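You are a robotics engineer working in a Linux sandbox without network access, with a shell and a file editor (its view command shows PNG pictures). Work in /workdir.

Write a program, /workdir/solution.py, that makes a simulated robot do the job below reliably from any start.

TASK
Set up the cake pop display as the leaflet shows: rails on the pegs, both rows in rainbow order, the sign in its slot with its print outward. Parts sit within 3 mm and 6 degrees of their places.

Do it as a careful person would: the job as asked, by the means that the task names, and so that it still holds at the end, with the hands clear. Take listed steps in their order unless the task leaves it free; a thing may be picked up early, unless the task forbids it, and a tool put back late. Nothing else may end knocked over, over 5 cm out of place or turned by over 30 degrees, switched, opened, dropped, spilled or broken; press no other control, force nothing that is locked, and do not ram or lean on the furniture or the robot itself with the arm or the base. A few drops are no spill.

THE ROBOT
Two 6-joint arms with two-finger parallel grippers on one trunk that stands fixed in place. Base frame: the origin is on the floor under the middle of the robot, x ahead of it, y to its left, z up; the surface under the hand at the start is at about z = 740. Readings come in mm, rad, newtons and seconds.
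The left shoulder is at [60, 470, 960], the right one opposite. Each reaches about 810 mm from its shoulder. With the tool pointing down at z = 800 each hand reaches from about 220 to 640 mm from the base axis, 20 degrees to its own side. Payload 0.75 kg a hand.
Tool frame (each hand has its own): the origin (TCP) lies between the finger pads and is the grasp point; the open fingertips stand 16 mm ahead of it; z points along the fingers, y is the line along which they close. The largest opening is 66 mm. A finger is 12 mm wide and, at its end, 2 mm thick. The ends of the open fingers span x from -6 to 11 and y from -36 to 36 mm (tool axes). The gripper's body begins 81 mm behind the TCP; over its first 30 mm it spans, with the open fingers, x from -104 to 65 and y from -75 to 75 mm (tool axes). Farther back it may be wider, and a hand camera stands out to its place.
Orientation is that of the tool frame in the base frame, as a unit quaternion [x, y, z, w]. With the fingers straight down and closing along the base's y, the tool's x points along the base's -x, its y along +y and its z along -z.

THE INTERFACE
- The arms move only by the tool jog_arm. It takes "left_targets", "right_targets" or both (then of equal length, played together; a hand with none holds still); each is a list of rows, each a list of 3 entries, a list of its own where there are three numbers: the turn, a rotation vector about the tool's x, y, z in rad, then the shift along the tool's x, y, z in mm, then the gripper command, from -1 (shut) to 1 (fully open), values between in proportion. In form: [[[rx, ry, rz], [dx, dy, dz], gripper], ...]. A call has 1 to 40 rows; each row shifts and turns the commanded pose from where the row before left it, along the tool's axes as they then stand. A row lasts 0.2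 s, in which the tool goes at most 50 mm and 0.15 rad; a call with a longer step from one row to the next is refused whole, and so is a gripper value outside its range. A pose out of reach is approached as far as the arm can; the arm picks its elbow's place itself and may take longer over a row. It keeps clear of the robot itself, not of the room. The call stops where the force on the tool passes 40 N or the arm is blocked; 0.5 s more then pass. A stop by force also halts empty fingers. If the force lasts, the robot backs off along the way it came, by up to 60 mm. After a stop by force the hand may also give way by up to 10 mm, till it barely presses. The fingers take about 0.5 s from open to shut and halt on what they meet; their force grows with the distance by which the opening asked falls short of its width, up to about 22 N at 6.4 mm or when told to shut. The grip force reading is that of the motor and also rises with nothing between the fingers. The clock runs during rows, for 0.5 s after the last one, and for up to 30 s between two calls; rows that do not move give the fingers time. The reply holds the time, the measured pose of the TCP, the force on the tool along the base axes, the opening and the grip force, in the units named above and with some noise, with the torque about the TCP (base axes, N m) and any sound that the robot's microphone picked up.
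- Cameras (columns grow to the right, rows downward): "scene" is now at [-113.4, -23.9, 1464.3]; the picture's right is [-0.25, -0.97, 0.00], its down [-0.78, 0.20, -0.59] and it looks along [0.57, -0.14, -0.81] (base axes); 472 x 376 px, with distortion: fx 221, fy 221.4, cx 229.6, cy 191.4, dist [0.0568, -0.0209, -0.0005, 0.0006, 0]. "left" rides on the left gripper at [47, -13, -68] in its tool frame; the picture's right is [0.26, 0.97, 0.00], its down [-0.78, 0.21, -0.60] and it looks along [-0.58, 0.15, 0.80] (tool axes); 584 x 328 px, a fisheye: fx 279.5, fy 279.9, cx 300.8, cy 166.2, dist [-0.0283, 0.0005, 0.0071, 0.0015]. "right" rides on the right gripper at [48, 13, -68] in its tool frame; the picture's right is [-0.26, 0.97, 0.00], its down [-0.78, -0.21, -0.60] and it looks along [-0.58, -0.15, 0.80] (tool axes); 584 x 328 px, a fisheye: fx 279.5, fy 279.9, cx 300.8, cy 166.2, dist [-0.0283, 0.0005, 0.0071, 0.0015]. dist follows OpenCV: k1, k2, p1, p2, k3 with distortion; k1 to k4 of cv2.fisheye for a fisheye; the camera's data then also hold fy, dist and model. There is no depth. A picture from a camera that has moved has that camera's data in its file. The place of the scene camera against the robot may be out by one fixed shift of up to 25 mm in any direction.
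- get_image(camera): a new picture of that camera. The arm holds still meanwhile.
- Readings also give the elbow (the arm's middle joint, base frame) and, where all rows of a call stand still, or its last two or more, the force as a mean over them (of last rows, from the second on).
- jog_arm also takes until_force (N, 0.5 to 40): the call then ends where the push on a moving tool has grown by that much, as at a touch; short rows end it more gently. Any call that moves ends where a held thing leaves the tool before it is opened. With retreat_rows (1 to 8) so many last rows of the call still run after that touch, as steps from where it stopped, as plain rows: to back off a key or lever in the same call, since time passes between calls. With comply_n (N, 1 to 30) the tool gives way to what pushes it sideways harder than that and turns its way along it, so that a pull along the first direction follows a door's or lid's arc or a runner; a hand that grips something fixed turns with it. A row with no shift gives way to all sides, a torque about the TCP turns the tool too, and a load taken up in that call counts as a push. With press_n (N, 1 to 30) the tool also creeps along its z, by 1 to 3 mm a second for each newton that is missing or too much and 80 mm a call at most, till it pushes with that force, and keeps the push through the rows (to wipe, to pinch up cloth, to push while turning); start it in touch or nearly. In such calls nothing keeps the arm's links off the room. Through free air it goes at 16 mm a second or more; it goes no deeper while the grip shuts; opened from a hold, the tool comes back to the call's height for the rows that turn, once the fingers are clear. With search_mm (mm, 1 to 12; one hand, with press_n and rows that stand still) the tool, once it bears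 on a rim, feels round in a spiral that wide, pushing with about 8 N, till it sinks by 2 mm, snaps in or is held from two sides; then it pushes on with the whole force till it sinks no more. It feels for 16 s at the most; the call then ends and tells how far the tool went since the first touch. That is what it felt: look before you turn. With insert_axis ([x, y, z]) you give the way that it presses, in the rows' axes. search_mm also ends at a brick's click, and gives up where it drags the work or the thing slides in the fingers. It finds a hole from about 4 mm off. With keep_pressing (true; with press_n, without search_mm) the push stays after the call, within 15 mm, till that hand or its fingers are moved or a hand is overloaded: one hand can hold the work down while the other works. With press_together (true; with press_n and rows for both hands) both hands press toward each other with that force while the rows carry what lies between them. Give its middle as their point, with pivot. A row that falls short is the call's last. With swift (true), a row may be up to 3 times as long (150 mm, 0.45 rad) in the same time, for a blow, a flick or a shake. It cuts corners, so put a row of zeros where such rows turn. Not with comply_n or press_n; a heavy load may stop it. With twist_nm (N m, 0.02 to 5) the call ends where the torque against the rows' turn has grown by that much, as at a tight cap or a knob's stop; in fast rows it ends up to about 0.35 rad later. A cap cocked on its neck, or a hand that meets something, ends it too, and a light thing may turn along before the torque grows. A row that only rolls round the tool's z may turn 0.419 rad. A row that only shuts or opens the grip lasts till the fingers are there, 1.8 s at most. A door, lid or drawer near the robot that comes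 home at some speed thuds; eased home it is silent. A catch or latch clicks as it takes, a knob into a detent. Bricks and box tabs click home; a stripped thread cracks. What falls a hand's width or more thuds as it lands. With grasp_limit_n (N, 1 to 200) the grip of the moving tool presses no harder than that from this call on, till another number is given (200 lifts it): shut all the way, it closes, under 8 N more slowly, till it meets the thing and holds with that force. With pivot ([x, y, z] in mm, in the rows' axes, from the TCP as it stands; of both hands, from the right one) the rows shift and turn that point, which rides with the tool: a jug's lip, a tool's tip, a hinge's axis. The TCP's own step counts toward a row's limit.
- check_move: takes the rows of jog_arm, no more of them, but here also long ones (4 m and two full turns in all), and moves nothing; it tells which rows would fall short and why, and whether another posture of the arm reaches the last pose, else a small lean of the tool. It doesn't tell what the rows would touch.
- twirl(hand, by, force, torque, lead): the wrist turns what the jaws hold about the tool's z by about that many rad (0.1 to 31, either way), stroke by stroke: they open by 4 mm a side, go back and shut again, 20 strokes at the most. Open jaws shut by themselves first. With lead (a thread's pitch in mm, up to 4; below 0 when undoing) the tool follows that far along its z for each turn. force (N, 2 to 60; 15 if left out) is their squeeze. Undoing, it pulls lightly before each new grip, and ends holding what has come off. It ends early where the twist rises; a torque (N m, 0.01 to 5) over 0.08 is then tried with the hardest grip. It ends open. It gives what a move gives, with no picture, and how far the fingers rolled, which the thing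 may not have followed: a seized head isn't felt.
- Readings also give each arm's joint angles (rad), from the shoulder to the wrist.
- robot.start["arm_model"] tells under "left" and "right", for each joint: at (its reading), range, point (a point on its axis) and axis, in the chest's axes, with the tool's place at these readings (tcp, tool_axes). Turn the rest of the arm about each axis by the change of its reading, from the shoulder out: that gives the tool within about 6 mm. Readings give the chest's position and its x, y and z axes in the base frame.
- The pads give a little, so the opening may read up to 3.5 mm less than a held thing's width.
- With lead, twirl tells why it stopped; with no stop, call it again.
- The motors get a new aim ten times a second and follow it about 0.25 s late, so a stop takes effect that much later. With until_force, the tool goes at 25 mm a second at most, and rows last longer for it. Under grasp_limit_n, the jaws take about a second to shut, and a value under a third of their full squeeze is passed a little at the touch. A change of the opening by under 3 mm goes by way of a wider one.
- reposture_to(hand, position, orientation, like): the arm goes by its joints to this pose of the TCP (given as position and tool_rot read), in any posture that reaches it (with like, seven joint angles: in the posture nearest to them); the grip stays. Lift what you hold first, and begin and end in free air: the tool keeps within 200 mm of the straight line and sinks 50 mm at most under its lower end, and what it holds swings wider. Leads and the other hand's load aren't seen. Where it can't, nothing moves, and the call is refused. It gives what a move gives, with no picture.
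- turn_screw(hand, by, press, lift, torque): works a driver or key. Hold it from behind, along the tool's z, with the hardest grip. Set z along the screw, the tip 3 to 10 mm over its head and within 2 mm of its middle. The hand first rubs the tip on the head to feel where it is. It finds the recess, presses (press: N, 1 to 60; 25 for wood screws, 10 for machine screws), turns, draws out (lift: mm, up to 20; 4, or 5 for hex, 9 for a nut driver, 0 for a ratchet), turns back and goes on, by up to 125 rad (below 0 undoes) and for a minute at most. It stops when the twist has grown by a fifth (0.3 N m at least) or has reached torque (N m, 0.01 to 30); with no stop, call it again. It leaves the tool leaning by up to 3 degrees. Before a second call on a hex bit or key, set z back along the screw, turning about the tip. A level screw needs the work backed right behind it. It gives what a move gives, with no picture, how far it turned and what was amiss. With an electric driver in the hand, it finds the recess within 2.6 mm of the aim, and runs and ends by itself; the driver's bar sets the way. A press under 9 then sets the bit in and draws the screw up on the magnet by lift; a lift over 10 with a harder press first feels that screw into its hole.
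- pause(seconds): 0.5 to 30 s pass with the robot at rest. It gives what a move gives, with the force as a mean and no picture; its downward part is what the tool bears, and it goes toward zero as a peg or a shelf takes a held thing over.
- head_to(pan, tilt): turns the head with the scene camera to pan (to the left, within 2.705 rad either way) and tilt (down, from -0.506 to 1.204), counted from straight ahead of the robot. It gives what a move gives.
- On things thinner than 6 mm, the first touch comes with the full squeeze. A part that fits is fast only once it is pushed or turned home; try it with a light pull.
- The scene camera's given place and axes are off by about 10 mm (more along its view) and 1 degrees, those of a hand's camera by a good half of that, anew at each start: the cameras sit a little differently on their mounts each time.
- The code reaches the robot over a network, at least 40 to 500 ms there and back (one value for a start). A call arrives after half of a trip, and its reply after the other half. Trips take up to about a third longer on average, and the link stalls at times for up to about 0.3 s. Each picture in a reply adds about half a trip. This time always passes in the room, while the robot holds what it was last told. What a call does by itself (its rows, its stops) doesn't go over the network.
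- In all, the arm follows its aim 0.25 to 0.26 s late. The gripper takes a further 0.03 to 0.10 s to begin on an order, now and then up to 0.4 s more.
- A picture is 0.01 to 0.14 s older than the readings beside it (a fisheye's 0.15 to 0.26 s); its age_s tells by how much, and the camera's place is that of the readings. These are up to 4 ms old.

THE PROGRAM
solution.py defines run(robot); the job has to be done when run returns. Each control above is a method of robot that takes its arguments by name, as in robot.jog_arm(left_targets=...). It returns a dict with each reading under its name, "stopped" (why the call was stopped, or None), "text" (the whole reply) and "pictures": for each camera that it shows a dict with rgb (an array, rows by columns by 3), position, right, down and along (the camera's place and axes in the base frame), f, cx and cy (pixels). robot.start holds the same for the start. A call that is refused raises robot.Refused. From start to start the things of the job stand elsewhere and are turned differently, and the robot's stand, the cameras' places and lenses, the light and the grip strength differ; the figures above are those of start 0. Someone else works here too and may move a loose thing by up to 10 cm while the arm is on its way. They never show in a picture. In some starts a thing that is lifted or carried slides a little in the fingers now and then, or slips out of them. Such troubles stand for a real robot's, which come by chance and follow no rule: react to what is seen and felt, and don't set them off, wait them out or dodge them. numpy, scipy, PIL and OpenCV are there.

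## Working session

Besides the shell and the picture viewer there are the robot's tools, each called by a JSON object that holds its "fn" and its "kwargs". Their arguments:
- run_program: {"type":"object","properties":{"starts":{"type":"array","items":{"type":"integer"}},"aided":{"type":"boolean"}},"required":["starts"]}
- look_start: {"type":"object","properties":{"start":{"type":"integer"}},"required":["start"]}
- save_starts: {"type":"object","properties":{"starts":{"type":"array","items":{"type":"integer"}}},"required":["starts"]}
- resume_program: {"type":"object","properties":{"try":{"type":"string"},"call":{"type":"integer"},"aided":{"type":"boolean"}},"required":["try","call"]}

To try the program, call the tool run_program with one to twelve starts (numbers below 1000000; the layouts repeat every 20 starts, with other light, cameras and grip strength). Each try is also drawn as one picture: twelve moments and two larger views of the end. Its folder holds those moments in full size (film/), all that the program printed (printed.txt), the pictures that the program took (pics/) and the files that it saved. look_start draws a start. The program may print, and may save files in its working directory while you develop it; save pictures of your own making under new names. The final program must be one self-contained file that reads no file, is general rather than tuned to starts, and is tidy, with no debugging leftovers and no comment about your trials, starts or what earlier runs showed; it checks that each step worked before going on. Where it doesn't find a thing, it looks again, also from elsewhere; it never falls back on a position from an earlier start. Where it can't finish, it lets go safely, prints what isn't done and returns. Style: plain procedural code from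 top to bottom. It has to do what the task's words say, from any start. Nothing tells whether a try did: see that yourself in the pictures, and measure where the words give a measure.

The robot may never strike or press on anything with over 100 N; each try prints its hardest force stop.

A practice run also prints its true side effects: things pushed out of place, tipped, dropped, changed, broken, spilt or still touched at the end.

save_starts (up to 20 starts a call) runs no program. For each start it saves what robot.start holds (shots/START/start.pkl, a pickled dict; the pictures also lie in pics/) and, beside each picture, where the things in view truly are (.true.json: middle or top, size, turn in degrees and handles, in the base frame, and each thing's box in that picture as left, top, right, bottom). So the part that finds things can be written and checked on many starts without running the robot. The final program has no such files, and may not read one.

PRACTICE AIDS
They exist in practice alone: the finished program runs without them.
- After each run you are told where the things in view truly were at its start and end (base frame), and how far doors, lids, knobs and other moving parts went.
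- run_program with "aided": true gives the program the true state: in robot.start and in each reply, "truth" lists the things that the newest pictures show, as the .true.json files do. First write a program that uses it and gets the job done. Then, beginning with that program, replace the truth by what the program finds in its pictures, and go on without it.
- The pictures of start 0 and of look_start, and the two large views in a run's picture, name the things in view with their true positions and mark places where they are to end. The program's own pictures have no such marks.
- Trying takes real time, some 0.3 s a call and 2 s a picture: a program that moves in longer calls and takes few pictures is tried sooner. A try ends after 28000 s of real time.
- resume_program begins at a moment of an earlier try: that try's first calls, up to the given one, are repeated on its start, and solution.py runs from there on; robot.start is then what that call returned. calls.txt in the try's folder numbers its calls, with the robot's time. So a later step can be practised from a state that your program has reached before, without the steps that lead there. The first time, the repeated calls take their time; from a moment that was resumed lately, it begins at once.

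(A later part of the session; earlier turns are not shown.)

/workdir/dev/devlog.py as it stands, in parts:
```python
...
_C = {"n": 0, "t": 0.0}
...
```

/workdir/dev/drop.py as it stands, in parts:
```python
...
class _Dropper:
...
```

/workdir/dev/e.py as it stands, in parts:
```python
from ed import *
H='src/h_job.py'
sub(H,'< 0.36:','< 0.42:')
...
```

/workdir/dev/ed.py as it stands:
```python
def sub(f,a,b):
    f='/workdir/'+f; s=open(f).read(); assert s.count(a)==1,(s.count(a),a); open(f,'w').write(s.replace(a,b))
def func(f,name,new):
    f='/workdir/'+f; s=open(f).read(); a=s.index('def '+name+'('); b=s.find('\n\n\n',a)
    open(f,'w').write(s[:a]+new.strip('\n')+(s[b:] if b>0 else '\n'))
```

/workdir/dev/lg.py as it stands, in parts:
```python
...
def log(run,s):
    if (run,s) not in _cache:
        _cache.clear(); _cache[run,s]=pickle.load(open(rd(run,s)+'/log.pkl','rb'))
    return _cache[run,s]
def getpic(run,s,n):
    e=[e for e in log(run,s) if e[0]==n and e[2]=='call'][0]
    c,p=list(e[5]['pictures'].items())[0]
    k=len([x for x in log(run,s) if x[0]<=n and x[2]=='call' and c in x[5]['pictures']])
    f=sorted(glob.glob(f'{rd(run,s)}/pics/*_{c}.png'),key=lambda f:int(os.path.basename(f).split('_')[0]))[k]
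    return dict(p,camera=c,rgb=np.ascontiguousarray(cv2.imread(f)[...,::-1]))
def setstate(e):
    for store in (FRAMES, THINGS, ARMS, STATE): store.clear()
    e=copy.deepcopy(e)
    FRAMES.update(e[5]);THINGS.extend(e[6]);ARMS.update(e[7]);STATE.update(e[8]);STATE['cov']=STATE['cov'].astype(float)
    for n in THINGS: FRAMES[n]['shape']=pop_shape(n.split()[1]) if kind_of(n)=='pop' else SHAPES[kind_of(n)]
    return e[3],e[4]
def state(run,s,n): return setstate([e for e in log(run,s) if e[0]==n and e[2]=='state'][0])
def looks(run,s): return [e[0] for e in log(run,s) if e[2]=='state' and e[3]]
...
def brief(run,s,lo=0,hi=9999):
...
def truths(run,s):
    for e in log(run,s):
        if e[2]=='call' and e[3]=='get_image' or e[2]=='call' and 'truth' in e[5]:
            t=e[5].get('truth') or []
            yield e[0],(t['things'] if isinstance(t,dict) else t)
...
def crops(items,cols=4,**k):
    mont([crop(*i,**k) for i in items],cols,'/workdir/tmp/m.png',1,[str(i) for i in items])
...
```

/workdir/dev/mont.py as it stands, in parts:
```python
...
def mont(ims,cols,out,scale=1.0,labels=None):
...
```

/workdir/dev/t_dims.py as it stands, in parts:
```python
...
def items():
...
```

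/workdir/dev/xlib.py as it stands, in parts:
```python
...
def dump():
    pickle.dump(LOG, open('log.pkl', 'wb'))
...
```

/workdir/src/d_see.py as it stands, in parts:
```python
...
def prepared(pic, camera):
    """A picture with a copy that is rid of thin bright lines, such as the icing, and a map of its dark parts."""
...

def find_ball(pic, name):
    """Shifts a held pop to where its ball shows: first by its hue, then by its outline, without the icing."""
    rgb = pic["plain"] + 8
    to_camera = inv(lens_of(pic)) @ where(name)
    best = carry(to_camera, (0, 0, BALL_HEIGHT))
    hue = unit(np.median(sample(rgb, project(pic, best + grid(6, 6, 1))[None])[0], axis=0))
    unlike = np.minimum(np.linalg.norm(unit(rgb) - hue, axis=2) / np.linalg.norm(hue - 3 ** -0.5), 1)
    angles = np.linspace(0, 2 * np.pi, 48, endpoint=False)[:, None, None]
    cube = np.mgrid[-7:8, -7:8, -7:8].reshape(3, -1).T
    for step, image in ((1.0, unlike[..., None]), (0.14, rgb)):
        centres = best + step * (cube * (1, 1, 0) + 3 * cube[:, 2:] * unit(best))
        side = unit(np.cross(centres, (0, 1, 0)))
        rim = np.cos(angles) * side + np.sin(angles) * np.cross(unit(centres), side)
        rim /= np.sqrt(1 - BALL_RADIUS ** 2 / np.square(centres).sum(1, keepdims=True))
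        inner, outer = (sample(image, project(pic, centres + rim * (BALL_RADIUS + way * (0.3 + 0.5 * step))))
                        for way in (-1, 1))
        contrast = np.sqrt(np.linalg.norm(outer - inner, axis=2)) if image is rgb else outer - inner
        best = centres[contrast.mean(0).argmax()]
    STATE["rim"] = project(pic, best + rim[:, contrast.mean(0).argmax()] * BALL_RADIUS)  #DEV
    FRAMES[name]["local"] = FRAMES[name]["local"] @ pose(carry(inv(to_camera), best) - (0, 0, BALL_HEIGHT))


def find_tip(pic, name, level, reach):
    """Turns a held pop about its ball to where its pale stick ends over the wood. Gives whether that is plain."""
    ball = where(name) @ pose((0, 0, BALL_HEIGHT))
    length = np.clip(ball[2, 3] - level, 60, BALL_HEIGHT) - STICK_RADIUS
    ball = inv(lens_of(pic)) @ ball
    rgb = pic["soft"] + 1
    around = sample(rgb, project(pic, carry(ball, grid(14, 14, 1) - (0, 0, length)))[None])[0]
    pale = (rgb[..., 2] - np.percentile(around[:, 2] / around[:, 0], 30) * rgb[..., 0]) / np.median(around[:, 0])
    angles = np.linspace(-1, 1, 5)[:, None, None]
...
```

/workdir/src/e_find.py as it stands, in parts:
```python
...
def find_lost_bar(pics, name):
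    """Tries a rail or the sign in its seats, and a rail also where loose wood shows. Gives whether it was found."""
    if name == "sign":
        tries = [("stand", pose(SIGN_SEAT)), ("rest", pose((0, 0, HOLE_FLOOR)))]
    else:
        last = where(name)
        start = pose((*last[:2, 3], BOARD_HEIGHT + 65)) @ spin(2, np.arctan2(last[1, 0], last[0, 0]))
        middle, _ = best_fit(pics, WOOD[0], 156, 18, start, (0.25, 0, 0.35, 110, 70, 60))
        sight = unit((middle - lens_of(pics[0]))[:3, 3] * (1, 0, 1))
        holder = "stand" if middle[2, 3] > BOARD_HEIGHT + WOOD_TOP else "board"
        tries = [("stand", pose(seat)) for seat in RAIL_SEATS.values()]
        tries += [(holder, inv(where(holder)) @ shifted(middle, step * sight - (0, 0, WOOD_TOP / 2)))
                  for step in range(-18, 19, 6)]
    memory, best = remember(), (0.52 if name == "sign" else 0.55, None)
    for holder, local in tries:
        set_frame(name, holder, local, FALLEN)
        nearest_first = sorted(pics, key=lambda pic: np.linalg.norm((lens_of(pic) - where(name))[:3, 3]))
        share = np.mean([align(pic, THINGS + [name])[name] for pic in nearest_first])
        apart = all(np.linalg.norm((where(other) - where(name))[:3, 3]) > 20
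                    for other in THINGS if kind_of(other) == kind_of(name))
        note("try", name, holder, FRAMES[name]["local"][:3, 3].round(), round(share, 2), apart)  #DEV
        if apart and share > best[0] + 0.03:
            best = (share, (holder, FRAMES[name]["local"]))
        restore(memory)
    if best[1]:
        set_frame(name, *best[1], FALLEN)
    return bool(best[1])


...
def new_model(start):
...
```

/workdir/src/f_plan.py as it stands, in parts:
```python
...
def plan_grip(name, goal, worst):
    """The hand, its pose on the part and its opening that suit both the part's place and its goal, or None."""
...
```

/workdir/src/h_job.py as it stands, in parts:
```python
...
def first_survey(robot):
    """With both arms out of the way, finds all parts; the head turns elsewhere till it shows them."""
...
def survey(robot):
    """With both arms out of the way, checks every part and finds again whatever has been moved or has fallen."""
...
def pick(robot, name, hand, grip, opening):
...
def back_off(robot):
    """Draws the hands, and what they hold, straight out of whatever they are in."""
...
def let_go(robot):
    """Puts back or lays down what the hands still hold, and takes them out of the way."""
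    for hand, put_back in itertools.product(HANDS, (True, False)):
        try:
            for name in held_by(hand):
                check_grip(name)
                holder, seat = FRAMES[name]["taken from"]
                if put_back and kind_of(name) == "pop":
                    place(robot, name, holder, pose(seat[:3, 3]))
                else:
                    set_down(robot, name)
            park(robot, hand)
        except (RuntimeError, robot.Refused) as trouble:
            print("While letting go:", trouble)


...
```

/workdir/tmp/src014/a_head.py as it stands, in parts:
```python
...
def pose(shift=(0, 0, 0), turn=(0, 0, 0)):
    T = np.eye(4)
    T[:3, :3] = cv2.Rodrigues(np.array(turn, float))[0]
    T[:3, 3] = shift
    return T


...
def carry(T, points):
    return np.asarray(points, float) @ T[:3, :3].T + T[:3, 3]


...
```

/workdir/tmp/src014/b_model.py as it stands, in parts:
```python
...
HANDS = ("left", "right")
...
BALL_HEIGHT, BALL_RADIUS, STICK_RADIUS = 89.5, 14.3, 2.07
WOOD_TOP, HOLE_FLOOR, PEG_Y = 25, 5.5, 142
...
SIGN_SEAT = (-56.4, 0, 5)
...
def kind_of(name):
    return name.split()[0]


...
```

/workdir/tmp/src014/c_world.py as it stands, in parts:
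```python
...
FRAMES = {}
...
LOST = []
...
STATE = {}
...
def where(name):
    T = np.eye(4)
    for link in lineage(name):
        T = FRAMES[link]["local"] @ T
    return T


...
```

View /workdir/tmp/m.png

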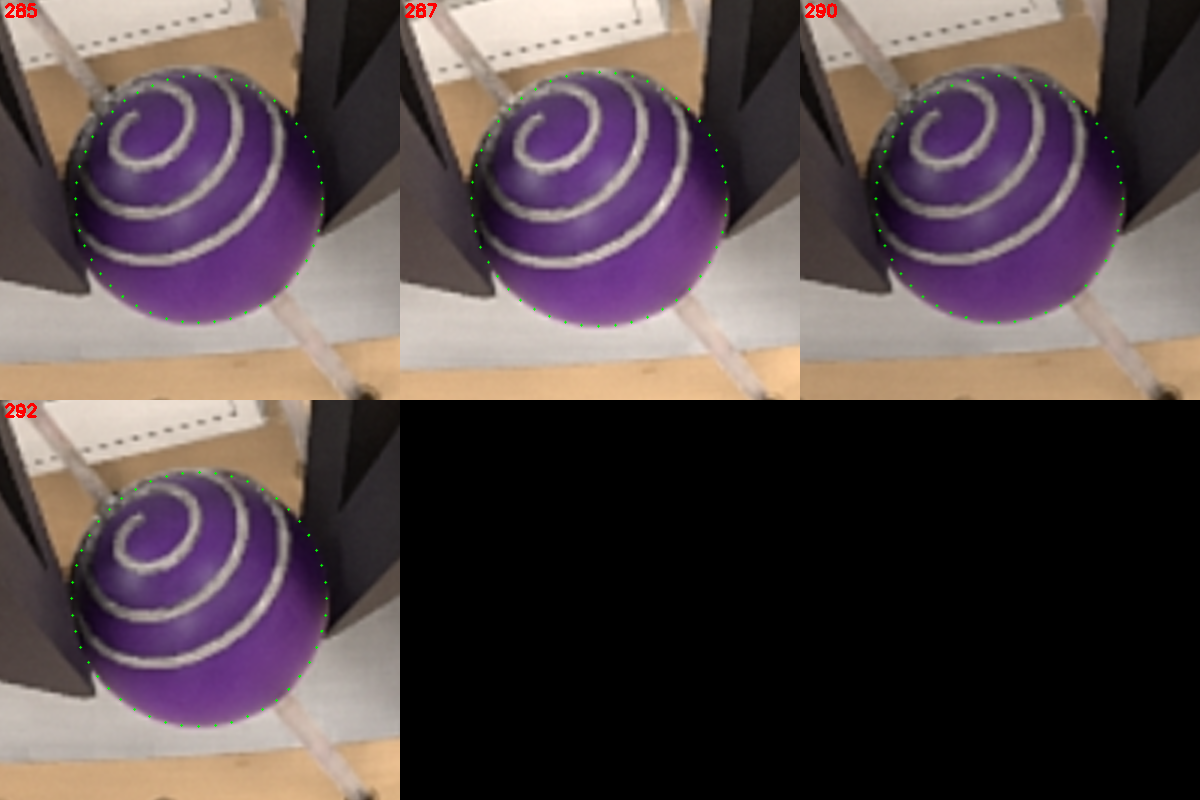

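```bash
cd /workdir/dev; cat > t_b3.py <<'E'
exec(open('lg.py').read())
import inspect
src=open('/workdir/src/d_see.py').read();src=src[src.index('def find_ball'):src.index('def find_tip')]
old='((1.0, unlike[..., None]), (0.14, rgb))'
V={}
for k,new in dict(old=old,twice='((1.0, unlike[..., None]), (0.14, rgb), (0.14, rgb))',wide='((1.0, unlike[..., None]), (0.3, rgb), (0.1, rgb))').items():
    exec(src.replace(old,new));V[k]=find_ball
def one(rs):
    run,s=rs;out=[];rng=np.random.default_rng(s);k=0
    for e in log(run,s):
        if e[2]=='gap': k=0
        if e[2]=='state' and e[3] in HANDS and e[4] and kind_of(e[4][0])=='pop' and e[5][e[4][0]]['parent']==e[3]:
            k+=1
            if k!=3: continue
            c,w=setstate(e);p=prepared(getpic(run,s,e[0]),c);name=w[0];T=FRAMES[name]['local']
            starts=[pose(rng.normal(size=3)*(1.5,.5,1.5))@T for _ in range(3)]
            r=[]
            for f in V.values():
                b=[]
                for S in starts:
                    FRAMES[name]['local']=S;f(p,name);b.append(carry(FRAMES[name]['local'],(0,0,BALL_HEIGHT)))
                r.append(b)
            out.append((s,e[0],name,np.array(r)))
    return out
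from multiprocessing import Pool
R=sum(Pool(2).map(one,[(15,s) for s in (72,73,74,75,76,77,78,79,81,82,83,86)]+[(14,s) for s in range(60,72)]),[])
pickle.dump(R,open('../tmp/b3.pkl','wb'))
A=np.array([r[3] for r in R])
for i,k in enumerate(V):
    sp=np.ptp(A[:,i],axis=1).max(1);m=A[:,i].mean(1)
    print(k,len(sp),'spread',np.percentile(sp,[50,90,99,100]),'mean',m.mean(0),'sd',m.std(0),[(R[j][0],R[j][1],R[j][2][4:7],round(float(sp[j]),1)) for j in np.argsort(-sp)[:6]])
    d=np.linalg.norm(m-A[:,0].mean(1),axis=1);print('   vs old',[(R[j][0],R[j][1],R[j][2][4:7],A[j,0].mean(0).round(1).tolist(),m[j].round(1).tolist()) for j in np.argsort(-d)[:6]] if i else '')
E
time python t_b3.py
```

```text
old 311 spread [0.37 1.9  4.03 4.97] mean [4.55 0.1  5.66] sd [1.18 0.41 1.99] [(86, 271, 'pur', 5.0), (74, 388, 'gre', 4.2), (65, 346, 'ora', 4.0), (79, 214, 'red', 4.0), (64, 237, 'pur', 4.0), (60, 135, 'blu', 3.6)]
   vs old 
twice 311 spread [0.22 0.44 1.3  4.96] mean [4.73 0.09 5.28] sd [1.14 0.46 1.9 ] [(74, 388, 'gre', 5.0), (86, 271, 'pur', 2.2), (64, 237, 'pur', 1.7), (63, 195, 'pur', 1.3), (60, 247, 'pur', 1.2), (75, 279, 'pur', 1.2)]
   vs old [(62, 412, 'gre', [4.5, 0.5, 6.0], [5.7, -0.3, 3.6]), (86, 409, 'gre', [3.8, 0.0, 8.8], [4.6, -0.3, 6.1]), (61, 239, 'pur', [3.7, -0.6, 4.6], [5.4, -1.0, 2.5]), (64, 211, 'red', [4.4, -0.3, 5.8], [5.1, -0.7, 3.4]), (74, 244, 'pur', [4.4, 0.4, 3.8], [5.2, -0.3, 1.5]), (60, 247, 'pur', [4.4, -0.5, 5.0], [5.7, -0.3, 3.0])]
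wide 311 spread [0.16 0.32 1.13 6.74] mean [4.76 0.09 5.24] sd [1.15 0.47 1.94] [(60, 188, 'ora', 6.7), (62, 351, 'ora', 5.3), (74, 117, 'gre', 1.2), (63, 195, 'pur', 1.2), (83, 105, 'gre', 0.7), (86, 349, 'ora', 0.6)]
   vs old [(74, 388, 'gre', [5.9, -0.3, 7.7], [7.4, -0.1, 4.0]), (62, 351, 'ora', [4.2, 0.6, 5.2], [5.7, 1.6, 1.8]), (86, 409, 'gre', [3.8, 0.0, 8.8], [4.9, -0.3, 5.3]), (62, 412, 'gre', [4.5, 0.5, 6.0], [5.9, -0.3, 3.2]), (67, 300, 'gre', [4.8, 0.4, 6.4], [3.5, -0.4, 9.2]), (60, 247, 'pur', [4.4, -0.5, 5.0], [6.0, -0.4, 2.5])]
real	1m58.281s
user	2m45.528s
sys	1m4.864s
```

```bash
cd /workdir/dev; cat > e1.py <<'E'
from ed import *
sub('src/d_see.py','((1.0, unlike[..., None]), (0.14, rgb))','[(1.0, unlike[..., None])] + 3 * [(0.14, rgb)]')
E
python e1.py; cat > q.py <<'E'
exec(open('lg.py').read())
ims=[];lab=[];rng=np.random.default_rng(1)
for s,n in ((74,388),(86,271),(64,237),(62,412),(86,409),(61,239),(64,211),(62,351),(60,188),(67,300)):
    run=14+(s>71)
    c,w=state(run,s,n);p=prepared(getpic(run,s,n),c);name=w[0];T=FRAMES[name]['local'];b=[]
    for k in range(5):
        FRAMES[name]['local']=pose(rng.normal(size=3)*(1.5,.5,1.5))@T
        t=time.process_time();find_ball(p,name);t=time.process_time()-t;b.append(carry(FRAMES[name]['local'],(0,0,BALL_HEIGHT)))
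    print(s,n,np.array(b)[:,2],b[-1],round(t,2))
    im=cv2.resize(p['rgb'],None,fx=2.3,fy=2.3,interpolation=cv2.INTER_CUBIC)
    for u in STATE['rim']: cv2.circle(im,tuple(np.round(((u+.5)*2.3-.5)*16).astype(int).tolist()),16,(0,255,255),-1,cv2.LINE_8,4)
    ims.append(np.ascontiguousarray(cv2.getRectSubPix(im,(280,280),tuple(map(float,STATE['rim'].mean(0)*2.3)))[::-1,::-1]));lab.append(f'{s} {n}')
mont(ims,5,'/workdir/tmp/m.png',1,lab)
E
python q.py
```

```text
74 388 [4.09 4.27 4.01 8.79 4.32] [ 7.17 -0.12  4.32] 0.1
86 271 [6.77 6.73 6.47 6.26 6.28] [3.16 0.43 6.28] 0.1
64 237 [3.67 3.89 3.57 3.75 3.73] [ 6.15 -0.29  3.73] 0.1
62 412 [3.17 3.31 3.16 3.19 3.38] [ 5.83 -0.39  3.38] 0.1
86 409 [5.32 5.29 5.29 5.19 5.39] [ 4.82 -0.27  5.39] 0.1
61 239 [2.78 2.34 2.5  2.66 2.66] [ 5.25 -0.96  2.66] 0.1
64 211 [3.12 3.86 3.9  3.26 3.02] [ 5.22 -0.81  3.02] 0.1
62 351 [5.18 5.4  5.27 5.2  5.24] [4.13 0.56 5.24] 0.11
60 188 [3.88 4.04 3.93 4.1  3.99] [4.6  0.05 3.99] 0.1
67 300 [6.54 6.48 6.56 6.31 6.54] [4.67 0.35 6.54] 0.1
```

View /workdir/tmp/m.png

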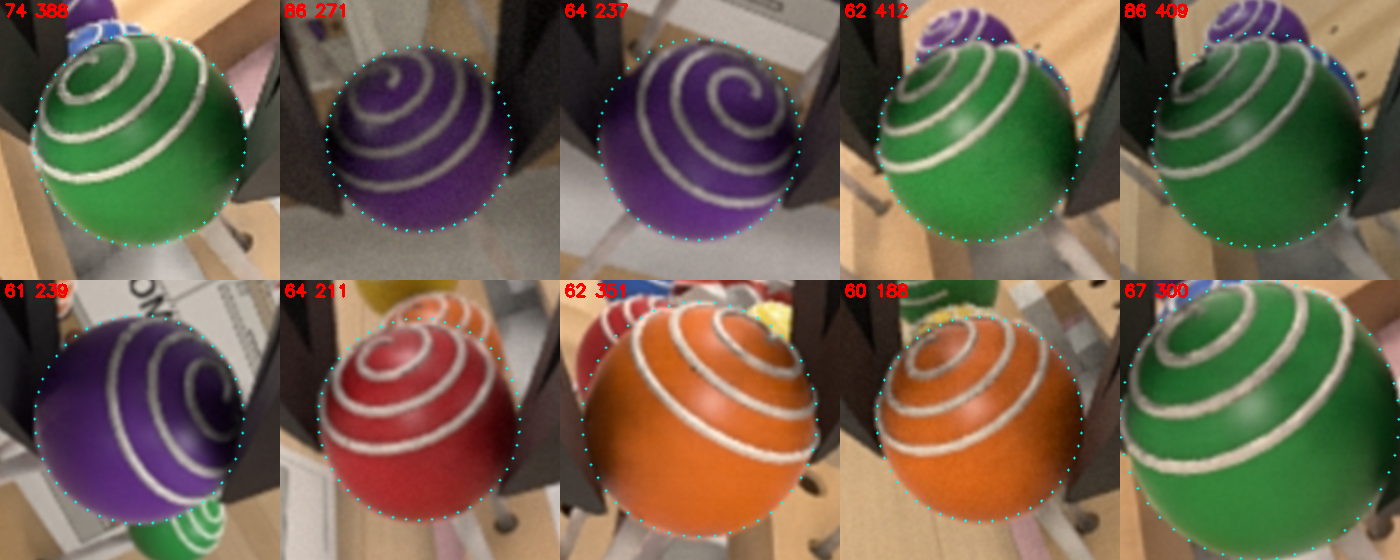

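```bash
cd /workdir/dev; cat > e1.py <<'E'
from ed import *
sub('src/h_job.py','if put_back and kind_of(name) == "pop":','if put_back and kind_of(name) != "rail":')
sub('src/e_find.py','''        tries = [("stand", pose(SIGN_SEAT)), ("rest", pose((0, 0, HOLE_FLOOR)))]
''','''        tries = [("stand", pose(SIGN_SEAT))] + [("rest", pose(at)) for at in ((0, 0, HOLE_FLOOR), (5, 0, 16), (-5, 0, 16))]
''')
E
python e1.py; cat > r5.py <<'E'
def dev_run(robot):
    phase = {"drop": False}
    def choose(n, name, rng): return int(rng.integers(0, 3)) if phase["drop"] else None
    robot = _Dropper(robot, choose)
    new_model(robot.start); first_survey(robot)
    m = int(robot.rng.integers(4))
    if m < 3:
        name = ("sign", "rail 2", "pop blue 1")[m]
        pick(robot, name, *plan_grip(name, where(name), np.inf))
        survey(robot)
        let_go(robot)
        print("let go of", name, FRAMES[name]["parent"], where(name)[:3, 3].round(), LOST, _C["t"])
        survey(robot)
    phase["drop"] = True
    for k in range(5):
        if "sign" in LOST: break
        try:
            pick(robot, "sign", *plan_grip("sign", where("stand") @ pose(SIGN_SEAT), np.inf))
            print("no drop"); break
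        except RuntimeError as e:
            if "practice" not in str(e): print(e)
            back_off(robot)
            survey(robot)
            print("  ->", LOST, FRAMES["sign"]["local"][:3, 3].round())
_C["limit"] = 190
E
python build.py drop.py r5.py
```

```text
1818 lines
```

{"fn": "run_program", "kwargs": {"starts": [0,1,2,3,4,5,6,7], "aided": true}}

```text
start 0: the program ran to its end; ended at 82 s after 79 calls; force stops 0; side effects: none; picture: runs/016_start0/film.png
truly, at the start (base frame, mm): stepped display stand middle [488.0, -50.0, 794.0], turned -88.0 degrees; wooden rail middle [362.0, -54.0, 760.0], turned -88.0 degrees; wooden rail middle [294.0, -56.0, 760.0], turned -88.0 degrees; red cake pop middle [396.0, 181.0, 805.0], turned -88.0 degrees; orange cake pop middle [394.0, 241.0, 805.0], turned -88.0 degrees; yellow cake pop middle [517.0, 185.0, 805.0], turned -88.0 degrees; green cake pop middle [454.0, 243.0, 805.0], turned -88.0 degrees; blue cake pop middle [456.0, 183.0, 805.0], turned -88.0 degrees; purple cake pop middle [514.0, 245.0, 805.0], turned -88.0 degrees; red cake pop middle [471.0, -281.0, 805.0], turned -88.0 degrees; orange cake pop middle [473.0, -341.0, 805.0], turned -88.0 degrees; yellow cake pop middle [531.0, -279.0, 805.0], turned -88.0 degrees; green cake pop middle [533.0, -339.0, 805.0], turned -88.0 degrees; blue cake pop middle [411.0, -283.0, 805.0], turned -88.0 degrees; purple cake pop middle [413.0, -343.0, 805.0], turned -88.0 degrees; name sign middle [319.0, -327.0, 774.0], turned -88.0 degrees
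truly, at the end (base frame, mm): stepped display stand middle [488.0, -50.0, 794.0], turned -88.0 degrees; wooden rail middle [362.0, -54.0, 760.0], turned -88.0 degrees; wooden rail middle [294.0, -56.0, 760.0], turned -88.0 degrees; red cake pop middle [396.0, 181.0, 805.0], turned -88.0 degrees; orange cake pop middle [394.0, 241.0, 805.0], turned -88.0 degrees; yellow cake pop middle [517.0, 185.0, 805.0], turned -88.0 degrees; green cake pop middle [454.0, 243.0, 805.0], turned -88.0 degrees; blue cake pop middle [459.0, 180.0, 805.0], turned -76.0 degrees; purple cake pop middle [514.0, 245.0, 805.0], turned -88.0 degrees; red cake pop middle [471.0, -281.0, 805.0], turned -88.0 degrees; orange cake pop middle [473.0, -341.0, 805.0], turned -88.0 degrees; yellow cake pop middle [531.0, -279.0, 805.0], turned -88.0 degrees; green cake pop middle [533.0, -339.0, 805.0], turned -88.0 degrees; blue cake pop middle [411.0, -283.0, 805.0], turned -88.0 degrees; purple cake pop middle [413.0, -343.0, 805.0], turned -88.0 degrees; name sign middle [299.0, -327.0, 767.0], turned -88.0 degrees
let go of pop blue 1 block 2 [464. 181. 754.] [] 57.8
drop sign row 2 [ 324. -326.  778.]
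  -> ['sign'] [-107. -271.   31.]
t 81.8 calls 79 cpu 14

start 1: the program ran to its end; ended at 101 s after 84 calls; force stops 0; side effects: none; picture: runs/016_start1/film.png
truly, at the start (base frame, mm): stepped display stand middle [489.0, -30.0, 794.0], turned -90.0 degrees; wooden rail middle [363.0, -30.0, 761.0], turned -90.0 degrees; wooden rail middle [295.0, -30.0, 761.0], turned -90.0 degrees; red cake pop middle [408.0, 201.0, 806.0], turned -90.0 degrees; orange cake pop middle [408.0, 263.0, 806.0], turned -90.0 degrees; yellow cake pop middle [528.0, 202.0, 806.0], turned -90.0 degrees; green cake pop middle [468.0, 261.0, 806.0], turned -90.0 degrees; blue cake pop middle [468.0, 201.0, 806.0], turned -90.0 degrees; purple cake pop middle [528.0, 261.0, 806.0], turned -90.0 degrees; red cake pop middle [468.0, -261.0, 805.0], turned -90.0 degrees; orange cake pop middle [468.0, -321.0, 805.0], turned -90.0 degrees; yellow cake pop middle [528.0, -261.0, 805.0], turned -90.0 degrees; green cake pop middle [528.0, -320.0, 805.0], turned -90.0 degrees; blue cake pop middle [408.0, -261.0, 805.0], turned -90.0 degrees; purple cake pop middle [408.0, -321.0, 805.0], turned -90.0 degrees; name sign middle [311.0, -302.0, 774.0], turned -90.0 degrees
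truly, at the end (base frame, mm): stepped display stand middle [489.0, -30.0, 794.0], turned -90.0 degrees; wooden rail middle [363.0, -30.0, 761.0], turned -90.0 degrees; wooden rail middle [295.0, -30.0, 761.0], turned -90.0 degrees; red cake pop middle [408.0, 200.0, 806.0], turned -89.0 degrees; orange cake pop middle [408.0, 264.0, 806.0], turned -91.0 degrees; yellow cake pop middle [528.0, 203.0, 806.0], turned -91.0 degrees; green cake pop middle [468.0, 260.0, 806.0], turned -90.0 degrees; blue cake pop middle [468.0, 200.0, 806.0], turned -90.0 degrees; purple cake pop middle [528.0, 260.0, 806.0], turned -90.0 degrees; red cake pop middle [469.0, -259.0, 805.0], turned -91.0 degrees; orange cake pop middle [469.0, -319.0, 805.0], turned -91.0 degrees; yellow cake pop middle [529.0, -260.0, 805.0], turned -91.0 degrees; green cake pop middle [529.0, -319.0, 805.0], turned -91.0 degrees; blue cake pop middle [409.0, -261.0, 805.0], turned -93.0 degrees; purple cake pop middle [409.0, -319.0, 805.0], turned -91.0 degrees; name sign middle [346.0, -267.0, 763.0], turned -106.0 degrees
let go of pop blue 1 block 1 [ 405. -259.  754.] [] 47.3
drop sign row 1 [ 311. -300.  774.]
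  -> [] [1. 1. 9.]
drop sign row 1 [ 310. -299.  772.]
  -> [] [ 1. -0.  9.]
drop sign row 0 [ 311. -300.  760.]
 survey
    park(robot, hand)
    ~~~~^^^^^^^^^^^^^
  File "solution.py", line 1189, in park
    travel(robot, hand, goal)
    ~~~~~~^^^^^^^^^^^^^^^^^^^
  File "solution.py", line 1174, in travel
    drive(robot, hand, plan_travel(hand, goal))
    ~~~~~^^^^^^^^^^^^^^^^^^^^^^^^^^^^^^^^^^^^^^
  File "solution.py", line 1149, in drive
    send(robot, hand, paced(hand, np.array(aims), pace))
    ~~~~^^^^^^^^^^^^^^^^^^^^^^^^^^^^^^^^^^^^^^^^^^^^^^^^
  File "solution.py", line 1115, in send
    raise RuntimeError(f"the {hand} arm stopped: {reply['stopped']}")
RuntimeError: the right arm stopped: stopped in row 5 (right hand): the held thing left the tool; the commanded pose is now the measured one

t 101.0 calls 84 cpu 17

start 2: the program ran to its end; ended at 53 s after 45 calls; force stops 0; side effects: none; picture: runs/016_start2/film.png
truly, at the start (base frame, mm): stepped display stand middle [495.0, -39.0, 794.0], turned -90.0 degrees; wooden rail middle [369.0, -40.0, 761.0], turned -90.0 degrees; wooden rail middle [301.0, -40.0, 761.0], turned -90.0 degrees; red cake pop middle [412.0, 194.0, 806.0], turned -90.0 degrees; orange cake pop middle [412.0, 254.0, 806.0], turned -90.0 degrees; yellow cake pop middle [532.0, 195.0, 806.0], turned -90.0 degrees; green cake pop middle [471.0, 253.0, 806.0], turned -90.0 degrees; blue cake pop middle [472.0, 195.0, 806.0], turned -90.0 degrees; purple cake pop middle [531.0, 253.0, 806.0], turned -90.0 degrees; red cake pop middle [475.0, -269.0, 805.0], turned -90.0 degrees; orange cake pop middle [476.0, -329.0, 805.0], turned -90.0 degrees; yellow cake pop middle [535.0, -269.0, 805.0], turned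 -90.0 degrees; green cake pop middle [536.0, -329.0, 805.0], turned -90.0 degrees; blue cake pop middle [415.0, -270.0, 805.0], turned -90.0 degrees; purple cake pop middle [416.0, -330.0, 805.0], turned -90.0 degrees; name sign middle [319.0, -312.0, 774.0], turned -90.0 degrees
truly, at the end (base frame, mm): stepped display stand middle [495.0, -39.0, 794.0], turned -90.0 degrees; wooden rail middle [369.0, -40.0, 761.0], turned -90.0 degrees; wooden rail middle [301.0, -40.0, 761.0], turned -90.0 degrees; red cake pop middle [412.0, 194.0, 806.0], turned -90.0 degrees; orange cake pop middle [412.0, 254.0, 806.0], turned -90.0 degrees; yellow cake pop middle [532.0, 195.0, 806.0], turned -90.0 degrees; green cake pop middle [472.0, 253.0, 806.0], turned -89.0 degrees; blue cake pop middle [472.0, 195.0, 806.0], turned -90.0 degrees; purple cake pop middle [532.0, 252.0, 806.0], turned -89.0 degrees; red cake pop middle [476.0, -269.0, 805.0], turned -90.0 degrees; orange cake pop middle [477.0, -329.0, 805.0], turned -89.0 degrees; yellow cake pop middle [536.0, -269.0, 805.0], turned -90.0 degrees; green cake pop middle [536.0, -328.0, 805.0], turned -90.0 degrees; blue cake pop middle [416.0, -269.0, 805.0], turned -90.0 degrees; purple cake pop middle [417.0, -330.0, 805.0], turned -89.0 degrees; name sign middle [286.0, -312.0, 761.0], turned -90.0 degrees
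let go of sign rest [ 324. -312.  755.] [] 40.4
t 53.0 calls 45 cpu 12

start 3: the program ran to its end; ended at 107 s after 86 calls; force stops 0; side effects: pops sign on the floor; picture: runs/016_start3/film.png
truly, at the start (base frame, mm): stepped display stand middle [493.0, -53.0, 794.0], turned -87.0 degrees; wooden rail middle [367.0, -59.0, 760.0], turned -87.0 degrees; wooden rail middle [299.0, -62.0, 760.0], turned -87.0 degrees; red cake pop middle [398.0, 177.0, 805.0], turned -87.0 degrees; orange cake pop middle [395.0, 236.0, 805.0], turned -87.0 degrees; yellow cake pop middle [518.0, 182.0, 805.0], turned -87.0 degrees; green cake pop middle [455.0, 239.0, 805.0], turned -87.0 degrees; blue cake pop middle [458.0, 179.0, 805.0], turned -87.0 degrees; purple cake pop middle [515.0, 242.0, 805.0], turned -87.0 degrees; red cake pop middle [479.0, -284.0, 805.0], turned -87.0 degrees; orange cake pop middle [482.0, -344.0, 805.0], turned -87.0 degrees; yellow cake pop middle [539.0, -281.0, 805.0], turned -87.0 degrees; green cake pop middle [542.0, -341.0, 805.0], turned -87.0 degrees; blue cake pop middle [419.0, -287.0, 805.0], turned -87.0 degrees; purple cake pop middle [422.0, -347.0, 805.0], turned -87.0 degrees; name sign middle [328.0, -333.0, 774.0], turned -87.0 degrees
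truly, at the end (base frame, mm): stepped display stand middle [493.0, -53.0, 794.0], turned -87.0 degrees; wooden rail middle [367.0, -59.0, 760.0], turned -87.0 degrees; wooden rail middle [305.0, -60.0, 760.0], turned -87.0 degrees; red cake pop middle [398.0, 177.0, 805.0], turned -87.0 degrees; orange cake pop middle [395.0, 236.0, 805.0], turned -87.0 degrees; yellow cake pop middle [518.0, 182.0, 805.0], turned -87.0 degrees; green cake pop middle [455.0, 239.0, 805.0], turned -87.0 degrees; blue cake pop middle [458.0, 179.0, 805.0], turned -87.0 degrees; purple cake pop middle [515.0, 242.0, 805.0], turned -87.0 degrees; red cake pop middle [479.0, -284.0, 805.0], turned -87.0 degrees; orange cake pop middle [482.0, -344.0, 805.0], turned -87.0 degrees; yellow cake pop middle [539.0, -281.0, 805.0], turned -87.0 degrees; green cake pop middle [542.0, -341.0, 805.0], turned -87.0 degrees; blue cake pop middle [419.0, -287.0, 805.0], turned -87.0 degrees; purple cake pop middle [422.0, -347.0, 805.0], turned -87.0 degrees; sign rest middle [333.0, -332.0, 756.0], turned -88.0 degrees
let go of rail 2 board [306. -58. 748.] ['rail 2'] 33.6
drop sign row 1 [ 329. -330.  772.]
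  -> [] [-0.  2.  8.]
sign not seen where expected
  -> [] [4. 2. 7.]
drop sign row 0 [ 334. -330.  759.]
  -> [] [ 2.  1. 51.]
sign not seen where expected
  -> ['sign'] [-207. -206.  306.]
t 106.6 calls 86 cpu 23

start 4: the program ran to its end; ended at 69 s after 52 calls; force stops 0; side effects: none; picture: runs/016_start4/film.png
truly, at the start (base frame, mm): stepped display stand middle [494.0, -52.0, 794.0], turned -88.0 degrees; wooden rail middle [368.0, -56.0, 760.0], turned -88.0 degrees; wooden rail middle [300.0, -59.0, 760.0], turned -88.0 degrees; red cake pop middle [402.0, 178.0, 805.0], turned -88.0 degrees; orange cake pop middle [400.0, 238.0, 805.0], turned -88.0 degrees; yellow cake pop middle [522.0, 182.0, 805.0], turned -88.0 degrees; green cake pop middle [460.0, 240.0, 805.0], turned -88.0 degrees; blue cake pop middle [462.0, 180.0, 805.0], turned -88.0 degrees; purple cake pop middle [520.0, 242.0, 805.0], turned -88.0 degrees; red cake pop middle [477.0, -284.0, 805.0], turned -88.0 degrees; orange cake pop middle [479.0, -344.0, 805.0], turned -88.0 degrees; yellow cake pop middle [537.0, -282.0, 805.0], turned -88.0 degrees; green cake pop middle [539.0, -342.0, 805.0], turned -88.0 degrees; blue cake pop middle [417.0, -286.0, 805.0], turned -88.0 degrees; purple cake pop middle [419.0, -345.0, 805.0], turned -88.0 degrees; name sign middle [325.0, -330.0, 774.0], turned -88.0 degrees
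truly, at the end (base frame, mm): stepped display stand middle [494.0, -52.0, 794.0], turned -88.0 degrees; wooden rail middle [368.0, -56.0, 760.0], turned -88.0 degrees; wooden rail middle [300.0, -59.0, 760.0], turned -88.0 degrees; red cake pop middle [402.0, 178.0, 805.0], turned -88.0 degrees; orange cake pop middle [400.0, 238.0, 805.0], turned -88.0 degrees; yellow cake pop middle [522.0, 182.0, 805.0], turned -88.0 degrees; green cake pop middle [460.0, 240.0, 805.0], turned -88.0 degrees; blue cake pop middle [462.0, 180.0, 805.0], turned -88.0 degrees; purple cake pop middle [520.0, 242.0, 805.0], turned -88.0 degrees; red cake pop middle [477.0, -284.0, 805.0], turned -88.0 degrees; orange cake pop middle [479.0, -344.0, 805.0], turned -88.0 degrees; yellow cake pop middle [537.0, -282.0, 805.0], turned -88.0 degrees; green cake pop middle [539.0, -342.0, 805.0], turned -88.0 degrees; blue cake pop middle [417.0, -286.0, 805.0], turned -88.0 degrees; purple cake pop middle [419.0, -345.0, 805.0], turned -88.0 degrees; name sign middle [266.0, -218.0, 750.0], turned -78.0 degrees
drop sign row 1 [ 332. -330.  773.]
  -> [] [ 1. -1.  7.]
drop sign row 0 [ 333. -329.  759.]
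  -> [] [ 2.  1. 52.]
sign not seen where expected
  -> ['sign'] [-196. -205.  309.]
t 68.5 calls 52 cpu 12

start 5: the program ran to its end; ended at 123 s after 121 calls; force stops 0; side effects: none; picture: runs/016_start5/film.png
truly, at the start (base frame, mm): stepped display stand middle [489.0, -30.0, 794.0], turned -90.0 degrees; wooden rail middle [363.0, -30.0, 761.0], turned -90.0 degrees; wooden rail middle [295.0, -30.0, 761.0], turned -90.0 degrees; red cake pop middle [408.0, 201.0, 806.0], turned -90.0 degrees; orange cake pop middle [408.0, 263.0, 806.0], turned -90.0 degrees; yellow cake pop middle [528.0, 202.0, 806.0], turned -90.0 degrees; green cake pop middle [468.0, 260.0, 806.0], turned -90.0 degrees; blue cake pop middle [468.0, 200.0, 806.0], turned -90.0 degrees; purple cake pop middle [528.0, 260.0, 806.0], turned -90.0 degrees; red cake pop middle [468.0, -261.0, 805.0], turned -90.0 degrees; orange cake pop middle [468.0, -321.0, 805.0], turned -90.0 degrees; yellow cake pop middle [528.0, -261.0, 805.0], turned -90.0 degrees; green cake pop middle [528.0, -321.0, 805.0], turned -90.0 degrees; blue cake pop middle [408.0, -261.0, 805.0], turned -90.0 degrees; purple cake pop middle [408.0, -321.0, 805.0], turned -90.0 degrees; name sign middle [311.0, -302.0, 774.0], turned -90.0 degrees
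truly, at the end (base frame, mm): stepped display stand middle [489.0, -30.0, 794.0], turned -90.0 degrees; wooden rail middle [363.0, -30.0, 761.0], turned -90.0 degrees; wooden rail middle [295.0, -30.0, 761.0], turned -90.0 degrees; red cake pop middle [408.0, 200.0, 806.0], turned -89.0 degrees; orange cake pop middle [408.0, 264.0, 806.0], turned -91.0 degrees; yellow cake pop middle [528.0, 203.0, 806.0], turned -90.0 degrees; green cake pop middle [468.0, 260.0, 806.0], turned -90.0 degrees; blue cake pop middle [468.0, 200.0, 806.0], turned -90.0 degrees; purple cake pop middle [529.0, 260.0, 806.0], turned -90.0 degrees; red cake pop middle [468.0, -260.0, 805.0], turned -90.0 degrees; orange cake pop middle [468.0, -320.0, 805.0], turned -90.0 degrees; yellow cake pop middle [528.0, -260.0, 805.0], turned -91.0 degrees; green cake pop middle [529.0, -320.0, 805.0], turned -90.0 degrees; blue cake pop middle [408.0, -260.0, 805.0], turned -90.0 degrees; purple cake pop middle [409.0, -320.0, 805.0], turned -90.0 degrees; name sign middle [314.0, -304.0, 774.0], turned -91.0 degrees
let go of sign rest [ 316. -304.  754.] [] 39.5
drop sign row 2 [ 318. -303.  780.]
  -> [] [ 1. -0.  8.]
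drop sign row 1 [ 318. -303.  772.]
  -> [] [ 1. -0.  7.]
drop sign row 1 [ 318. -303.  771.]
  -> [] [ 1. -1.  7.]
drop sign row 1 [ 318. -303.  772.]
  -> [] [ 1. -2.  7.]
drop sign row 1 [ 319. -304.  772.]
  -> [] [ 0. -2.  7.]
t 121.9 calls 121 cpu 21

start 6: the program ran to its end; ended at 44 s after 36 calls; force stops 0; side effects: none; picture: runs/016_start6/film.png
truly, at the start (base frame, mm): stepped display stand middle [496.0, -34.0, 794.0], turned -91.0 degrees; wooden rail middle [370.0, -33.0, 761.0], turned -91.0 degrees; wooden rail middle [302.0, -32.0, 761.0], turned -91.0 degrees; red cake pop middle [418.0, 199.0, 806.0], turned -91.0 degrees; orange cake pop middle [418.0, 260.0, 806.0], turned -91.0 degrees; yellow cake pop middle [538.0, 199.0, 806.0], turned -91.0 degrees; green cake pop middle [478.0, 257.0, 806.0], turned -91.0 degrees; blue cake pop middle [478.0, 200.0, 806.0], turned -91.0 degrees; purple cake pop middle [538.0, 256.0, 806.0], turned -91.0 degrees; red cake pop middle [472.0, -264.0, 805.0], turned -91.0 degrees; orange cake pop middle [471.0, -324.0, 805.0], turned -91.0 degrees; yellow cake pop middle [531.0, -266.0, 805.0], turned -91.0 degrees; green cake pop middle [531.0, -325.0, 805.0], turned -91.0 degrees; blue cake pop middle [412.0, -264.0, 805.0], turned -91.0 degrees; purple cake pop middle [411.0, -324.0, 805.0], turned -91.0 degrees; name sign middle [314.0, -304.0, 774.0], turned -91.0 degrees
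truly, at the end (base frame, mm): stepped display stand middle [496.0, -34.0, 794.0], turned -91.0 degrees; wooden rail middle [370.0, -33.0, 761.0], turned -91.0 degrees; wooden rail middle [302.0, -32.0, 761.0], turned -91.0 degrees; red cake pop middle [418.0, 199.0, 806.0], turned -91.0 degrees; orange cake pop middle [418.0, 260.0, 806.0], turned -91.0 degrees; yellow cake pop middle [538.0, 199.0, 806.0], turned -91.0 degrees; green cake pop middle [478.0, 256.0, 806.0], turned -91.0 degrees; blue cake pop middle [478.0, 200.0, 806.0], turned -91.0 degrees; purple cake pop middle [539.0, 256.0, 806.0], turned -91.0 degrees; red cake pop middle [472.0, -264.0, 805.0], turned -91.0 degrees; orange cake pop middle [471.0, -324.0, 805.0], turned -91.0 degrees; yellow cake pop middle [532.0, -265.0, 805.0], turned -91.0 degrees; green cake pop middle [531.0, -325.0, 805.0], turned -91.0 degrees; blue cake pop middle [412.0, -263.0, 805.0], turned -91.0 degrees; purple cake pop middle [411.0, -324.0, 805.0], turned -91.0 degrees; name sign middle [274.0, -232.0, 769.0], turned -135.0 degrees
drop sign row 0 [ 318. -306.  758.]
  -> [] [ 2.  1. 50.]
sign not seen where expected
  -> ['sign'] [-191. -243.  310.]
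t 44.4 calls 36 cpu 10

start 7: the program ran to its end; ended at 91 s after 83 calls; force stops 0; side effects: none; picture: runs/016_start7/film.png
truly, at the start (base frame, mm): stepped display stand middle [489.0, -30.0, 794.0], turned -90.0 degrees; wooden rail middle [363.0, -30.0, 761.0], turned -90.0 degrees; wooden rail middle [295.0, -30.0, 761.0], turned -90.0 degrees; red cake pop middle [408.0, 201.0, 806.0], turned -90.0 degrees; orange cake pop middle [408.0, 263.0, 806.0], turned -90.0 degrees; yellow cake pop middle [528.0, 202.0, 806.0], turned -90.0 degrees; green cake pop middle [468.0, 261.0, 806.0], turned -90.0 degrees; blue cake pop middle [468.0, 201.0, 806.0], turned -90.0 degrees; purple cake pop middle [528.0, 261.0, 806.0], turned -90.0 degrees; red cake pop middle [468.0, -261.0, 805.0], turned -90.0 degrees; orange cake pop middle [468.0, -321.0, 805.0], turned -90.0 degrees; yellow cake pop middle [528.0, -261.0, 805.0], turned -90.0 degrees; green cake pop middle [528.0, -320.0, 805.0], turned -90.0 degrees; blue cake pop middle [408.0, -261.0, 805.0], turned -90.0 degrees; purple cake pop middle [408.0, -321.0, 805.0], turned -90.0 degrees; name sign middle [311.0, -302.0, 774.0], turned -90.0 degrees
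truly, at the end (base frame, mm): stepped display stand middle [489.0, -30.0, 794.0], turned -90.0 degrees; wooden rail middle [363.0, -30.0, 761.0], turned -90.0 degrees; wooden rail middle [295.0, -30.0, 761.0], turned -90.0 degrees; red cake pop middle [408.0, 200.0, 806.0], turned -90.0 degrees; orange cake pop middle [408.0, 263.0, 806.0], turned -90.0 degrees; yellow cake pop middle [528.0, 204.0, 806.0], turned -90.0 degrees; green cake pop middle [468.0, 260.0, 806.0], turned -90.0 degrees; blue cake pop middle [468.0, 200.0, 806.0], turned -90.0 degrees; purple cake pop middle [528.0, 260.0, 806.0], turned -90.0 degrees; red cake pop middle [468.0, -260.0, 805.0], turned -90.0 degrees; orange cake pop middle [468.0, -320.0, 805.0], turned -90.0 degrees; yellow cake pop middle [528.0, -260.0, 805.0], turned -90.0 degrees; green cake pop middle [528.0, -320.0, 805.0], turned -90.0 degrees; blue cake pop middle [408.0, -260.0, 805.0], turned -90.0 degrees; purple cake pop middle [408.0, -320.0, 805.0], turned -90.0 degrees; name sign middle [330.0, -300.0, 779.0], turned -89.0 degrees
drop sign row 2 [ 315. -302.  778.]
  -> [] [ 2. -0.  8.]
drop sign row 2 [ 316. -301.  779.]
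  -> [] [2. 1. 8.]
drop sign row 2 [ 317. -297.  779.]
  -> [] [ 5.  1. 13.]
sign not seen where expected
  -> [] [10.  0.  9.]
drop sign row 1 [ 325. -299.  776.]
  -> [] [ 1.  1. 12.]
t 89.5 calls 83 cpu 21
```

```bash
cd /workdir/dev; cat >> lg.py <<'E'
def br(*a):
    import io,contextlib,re
    f=io.StringIO()
    with contextlib.redirect_stdout(f): brief(*a)
    print(re.sub(r"\{.*?\}","",f.getvalue()).replace('\n [',' ['))
E
cat > q.py <<'E'
exec(open('lg.py').read())
for s in (2,7):
    br(16,s)
    last=None
    for n,t in truths(16,s):
        for x in t:
            if x['name']=='name sign' and (x['centre'],x['tilt'])!=last: last=(x['centre'],x['tilt']);print(n,*last,end='; ')
    print()
print(looks(16,2),looks(16,7))
crops([(16,2,n) for n in looks(16,2) if state(16,2,n)[1]][-5:]+[(16,7,n) for n in looks(16,7) if state(16,7,n)[1]][-3:],4,name='sign',sc=1.8,half=(100,80),z=20)
E
python q.py
```

```text
2  [#8 missing right ] 70 G(0.0,0.4,1.6) 64 G(0.8,0.6,1.8) gap5.0 [#15 survey [] ] [#17 views ] [#17 lost []] 50/50 50/50 L(7.6,4.4,9.5|0.7,0.0,1.1|32) L(-0.1,-0.1,5.3|-0.0,-0.0,0.1|3) 50/50 L(-0.1,-0.4,5.1|0.0,0.0,0.1|2) 50/50 #29bite(-2.8,-1.8,0.9,-2.5,-1.7,1.4) 50 [#31 slid [[-0.7  0.3  6.3] [-0.1  0.3  5.7]]] 50 #33seated(-0.0,0.0,0.0,-0.0,0.0,0.0) [#35 survey ['rest'] ] [#37 views ] [#37 lost ['sign']] [#40 try sign stand [-58.   0.   4.] 0.49 True] [#40 try sign rest [-2. -0.  5.] 0.25 True] [#40 try sign rest [ 6. -0. 17.] 0.23 True] [#40 try sign rest [-5. -0. 16.] 0.24 True] [#44 try sign stand [-59.  -0.   4.] 0.49 True] [#44 try sign rest [-1.  0.  5.] 0.22 True] [#44 try sign rest [ 4. -0. 14.] 0.21 True] [#44 try sign rest [-0. -0. 17.] 0.29 True] [#44 regain sign False board [ 351. -312.  755.]]

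1 [319.0, -312.0, 774.0] 0; 12 [319.0, -312.0, 774.0] 3; 13 [319.0, -311.0, 803.0] 3; 14 [241.0, -268.0, 1039.0] 20; 18 [316.0, -312.0, 824.0] 11; 20 [318.0, -312.0, 792.0] 6; 23 [323.0, -309.0, 788.0] 7; 26 [322.0, -310.0, 785.0] 8; 27 [323.0, -310.0, 785.0] 7; 30 [320.0, -310.0, 784.0] 14; 32 [286.0, -312.0, 761.0] 119; 
7  70 G(0.1,-0.9,-0.4) 62 G(-0.3,0.6,0.3) gap4.8 [#13 drop sign [[   1.     -0.     -0.04  314.6 ] [   0.      1.     -0.01 -301.9 ] [   0.04    0.      1.    778.48] [   0.      0.      0.      1.  ]]] [#17 survey [] ] [#19 views ] [#19 lost ['sign']] [#22 try sign stand [-58.   0.   3.] 0.4 True] [#22 try sign rest [ 1. -0.  7.] 0.7 True] [#22 try sign rest [ 4. -1. 13.] 0.62 True] [#22 try sign rest [-3. -1. 15.] 0.62 True] [#22 regain sign True rest [ 315. -302.  756.]] [#24 missing right ] 70 G(0.8,-1.2,0.5) 47 G(0.3,1.0,1.0) gap5.2 [#29 drop sign [[   1.     -0.01   -0.1   315.52] [   0.01    1.      0.01 -300.54] [   0.1    -0.01    1.    778.55] [   0.      0.      0.      1.  ]]] [#33 survey [] ] [#35 views ] [#35 lost ['sign']] [#38 try sign stand [-58.   0.   4.] 0.44 True] [#38 try sign rest [2. 1. 7.] 0.67 True] [#38 try sign rest [ 3. -0. 13.] 0.6 True] [#38 try sign rest [-2. -1. 16.] 0.58 True] [#38 regain sign True rest [ 315. -301.  756.]] [#40 missing right ] 70 G(1.4,-0.3,0.2) 60 G(1.0,2.6,0.0) G(-1.4,-0.4,-0.4) 59 G(-1.2,0.1,0.2) gap4.8 [#47 drop sign [[   1.     -0.02   -0.07  316.83] [   0.02    1.      0.01 -296.59] [   0.07   -0.01    1.    779.01] [   0.      0.      0.      1.  ]]] [#51 survey [] ] [#53 views ] [#53 lost ['sign']] [#56 try sign stand [-58.   1.   4.] 0.43 True] [#56 try sign rest [2. 1. 8.] 0.64 True] [#56 try sign rest [ 4.  0. 14.] 0.68 True] [#56 try sign rest [-1. -0. 17.] 0.52 True] [#56 regain sign True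 rest [ 319. -299.  760.]] [#58 missing right ] 70 G(0.4,0.7,0.3) [#61 missing right ] 54 [#64 survey [] ] [#66 views ] [#66 lost []] 52 G(1.7,1.8,1.1) G(-0.8,-1.5,-0.8) 46 G(-0.5,-0.9,-1.3) gap4.8 [#74 drop sign [[   0.99   -0.04   -0.16  324.99] [   0.03    1.     -0.03 -298.88] [   0.16    0.02    0.99  775.96] [   0.      0.      0.      1.  ]]] [#78 survey ['rest'] ] [#80 views ] [#80 lost ['sign']] [#83 try sign stand [-58.   0.   3.] 0.45 True] [#83 try sign rest [ 3. -1.  6.] 0.27 True] [#83 try sign rest [ 2.  1. 13.] 0.75 True] [#83 try sign rest [-2. -2. 17.] 0.3 True] [#83 regain sign True rest [ 326. -300.  760.]]

1 [311.0, -302.0, 774.0] 0; 12 [311.0, -302.0, 774.0] 1; 13 [311.0, -303.0, 774.0] 0; 28 [311.0, -303.0, 774.0] 4; 29 [312.0, -301.0, 774.0] 1; 30 [313.0, -301.0, 774.0] 0; 46 [316.0, -300.0, 774.0] 5; 47 [316.0, -300.0, 774.0] 0; 73 [321.0, -300.0, 774.0] 8; 74 [330.0, -300.0, 779.0] 21; 
[6, 8, 11, 15, 16, 17, 19, 21, 22, 24, 25, 28, 29, 31, 33, 35, 36, 37, 38, 39, 40, 42, 43, 44] [6, 8, 11, 17, 18, 19, 20, 21, 22, 24, 27, 33, 34, 35, 36, 37, 38, 40, 43, 45, 51, 52, 53, 54, 55, 56, 58, 61, 64, 65, 66, 68, 72, 78, 79, 80, 81, 82, 83]
61 sign not seen where expected
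```

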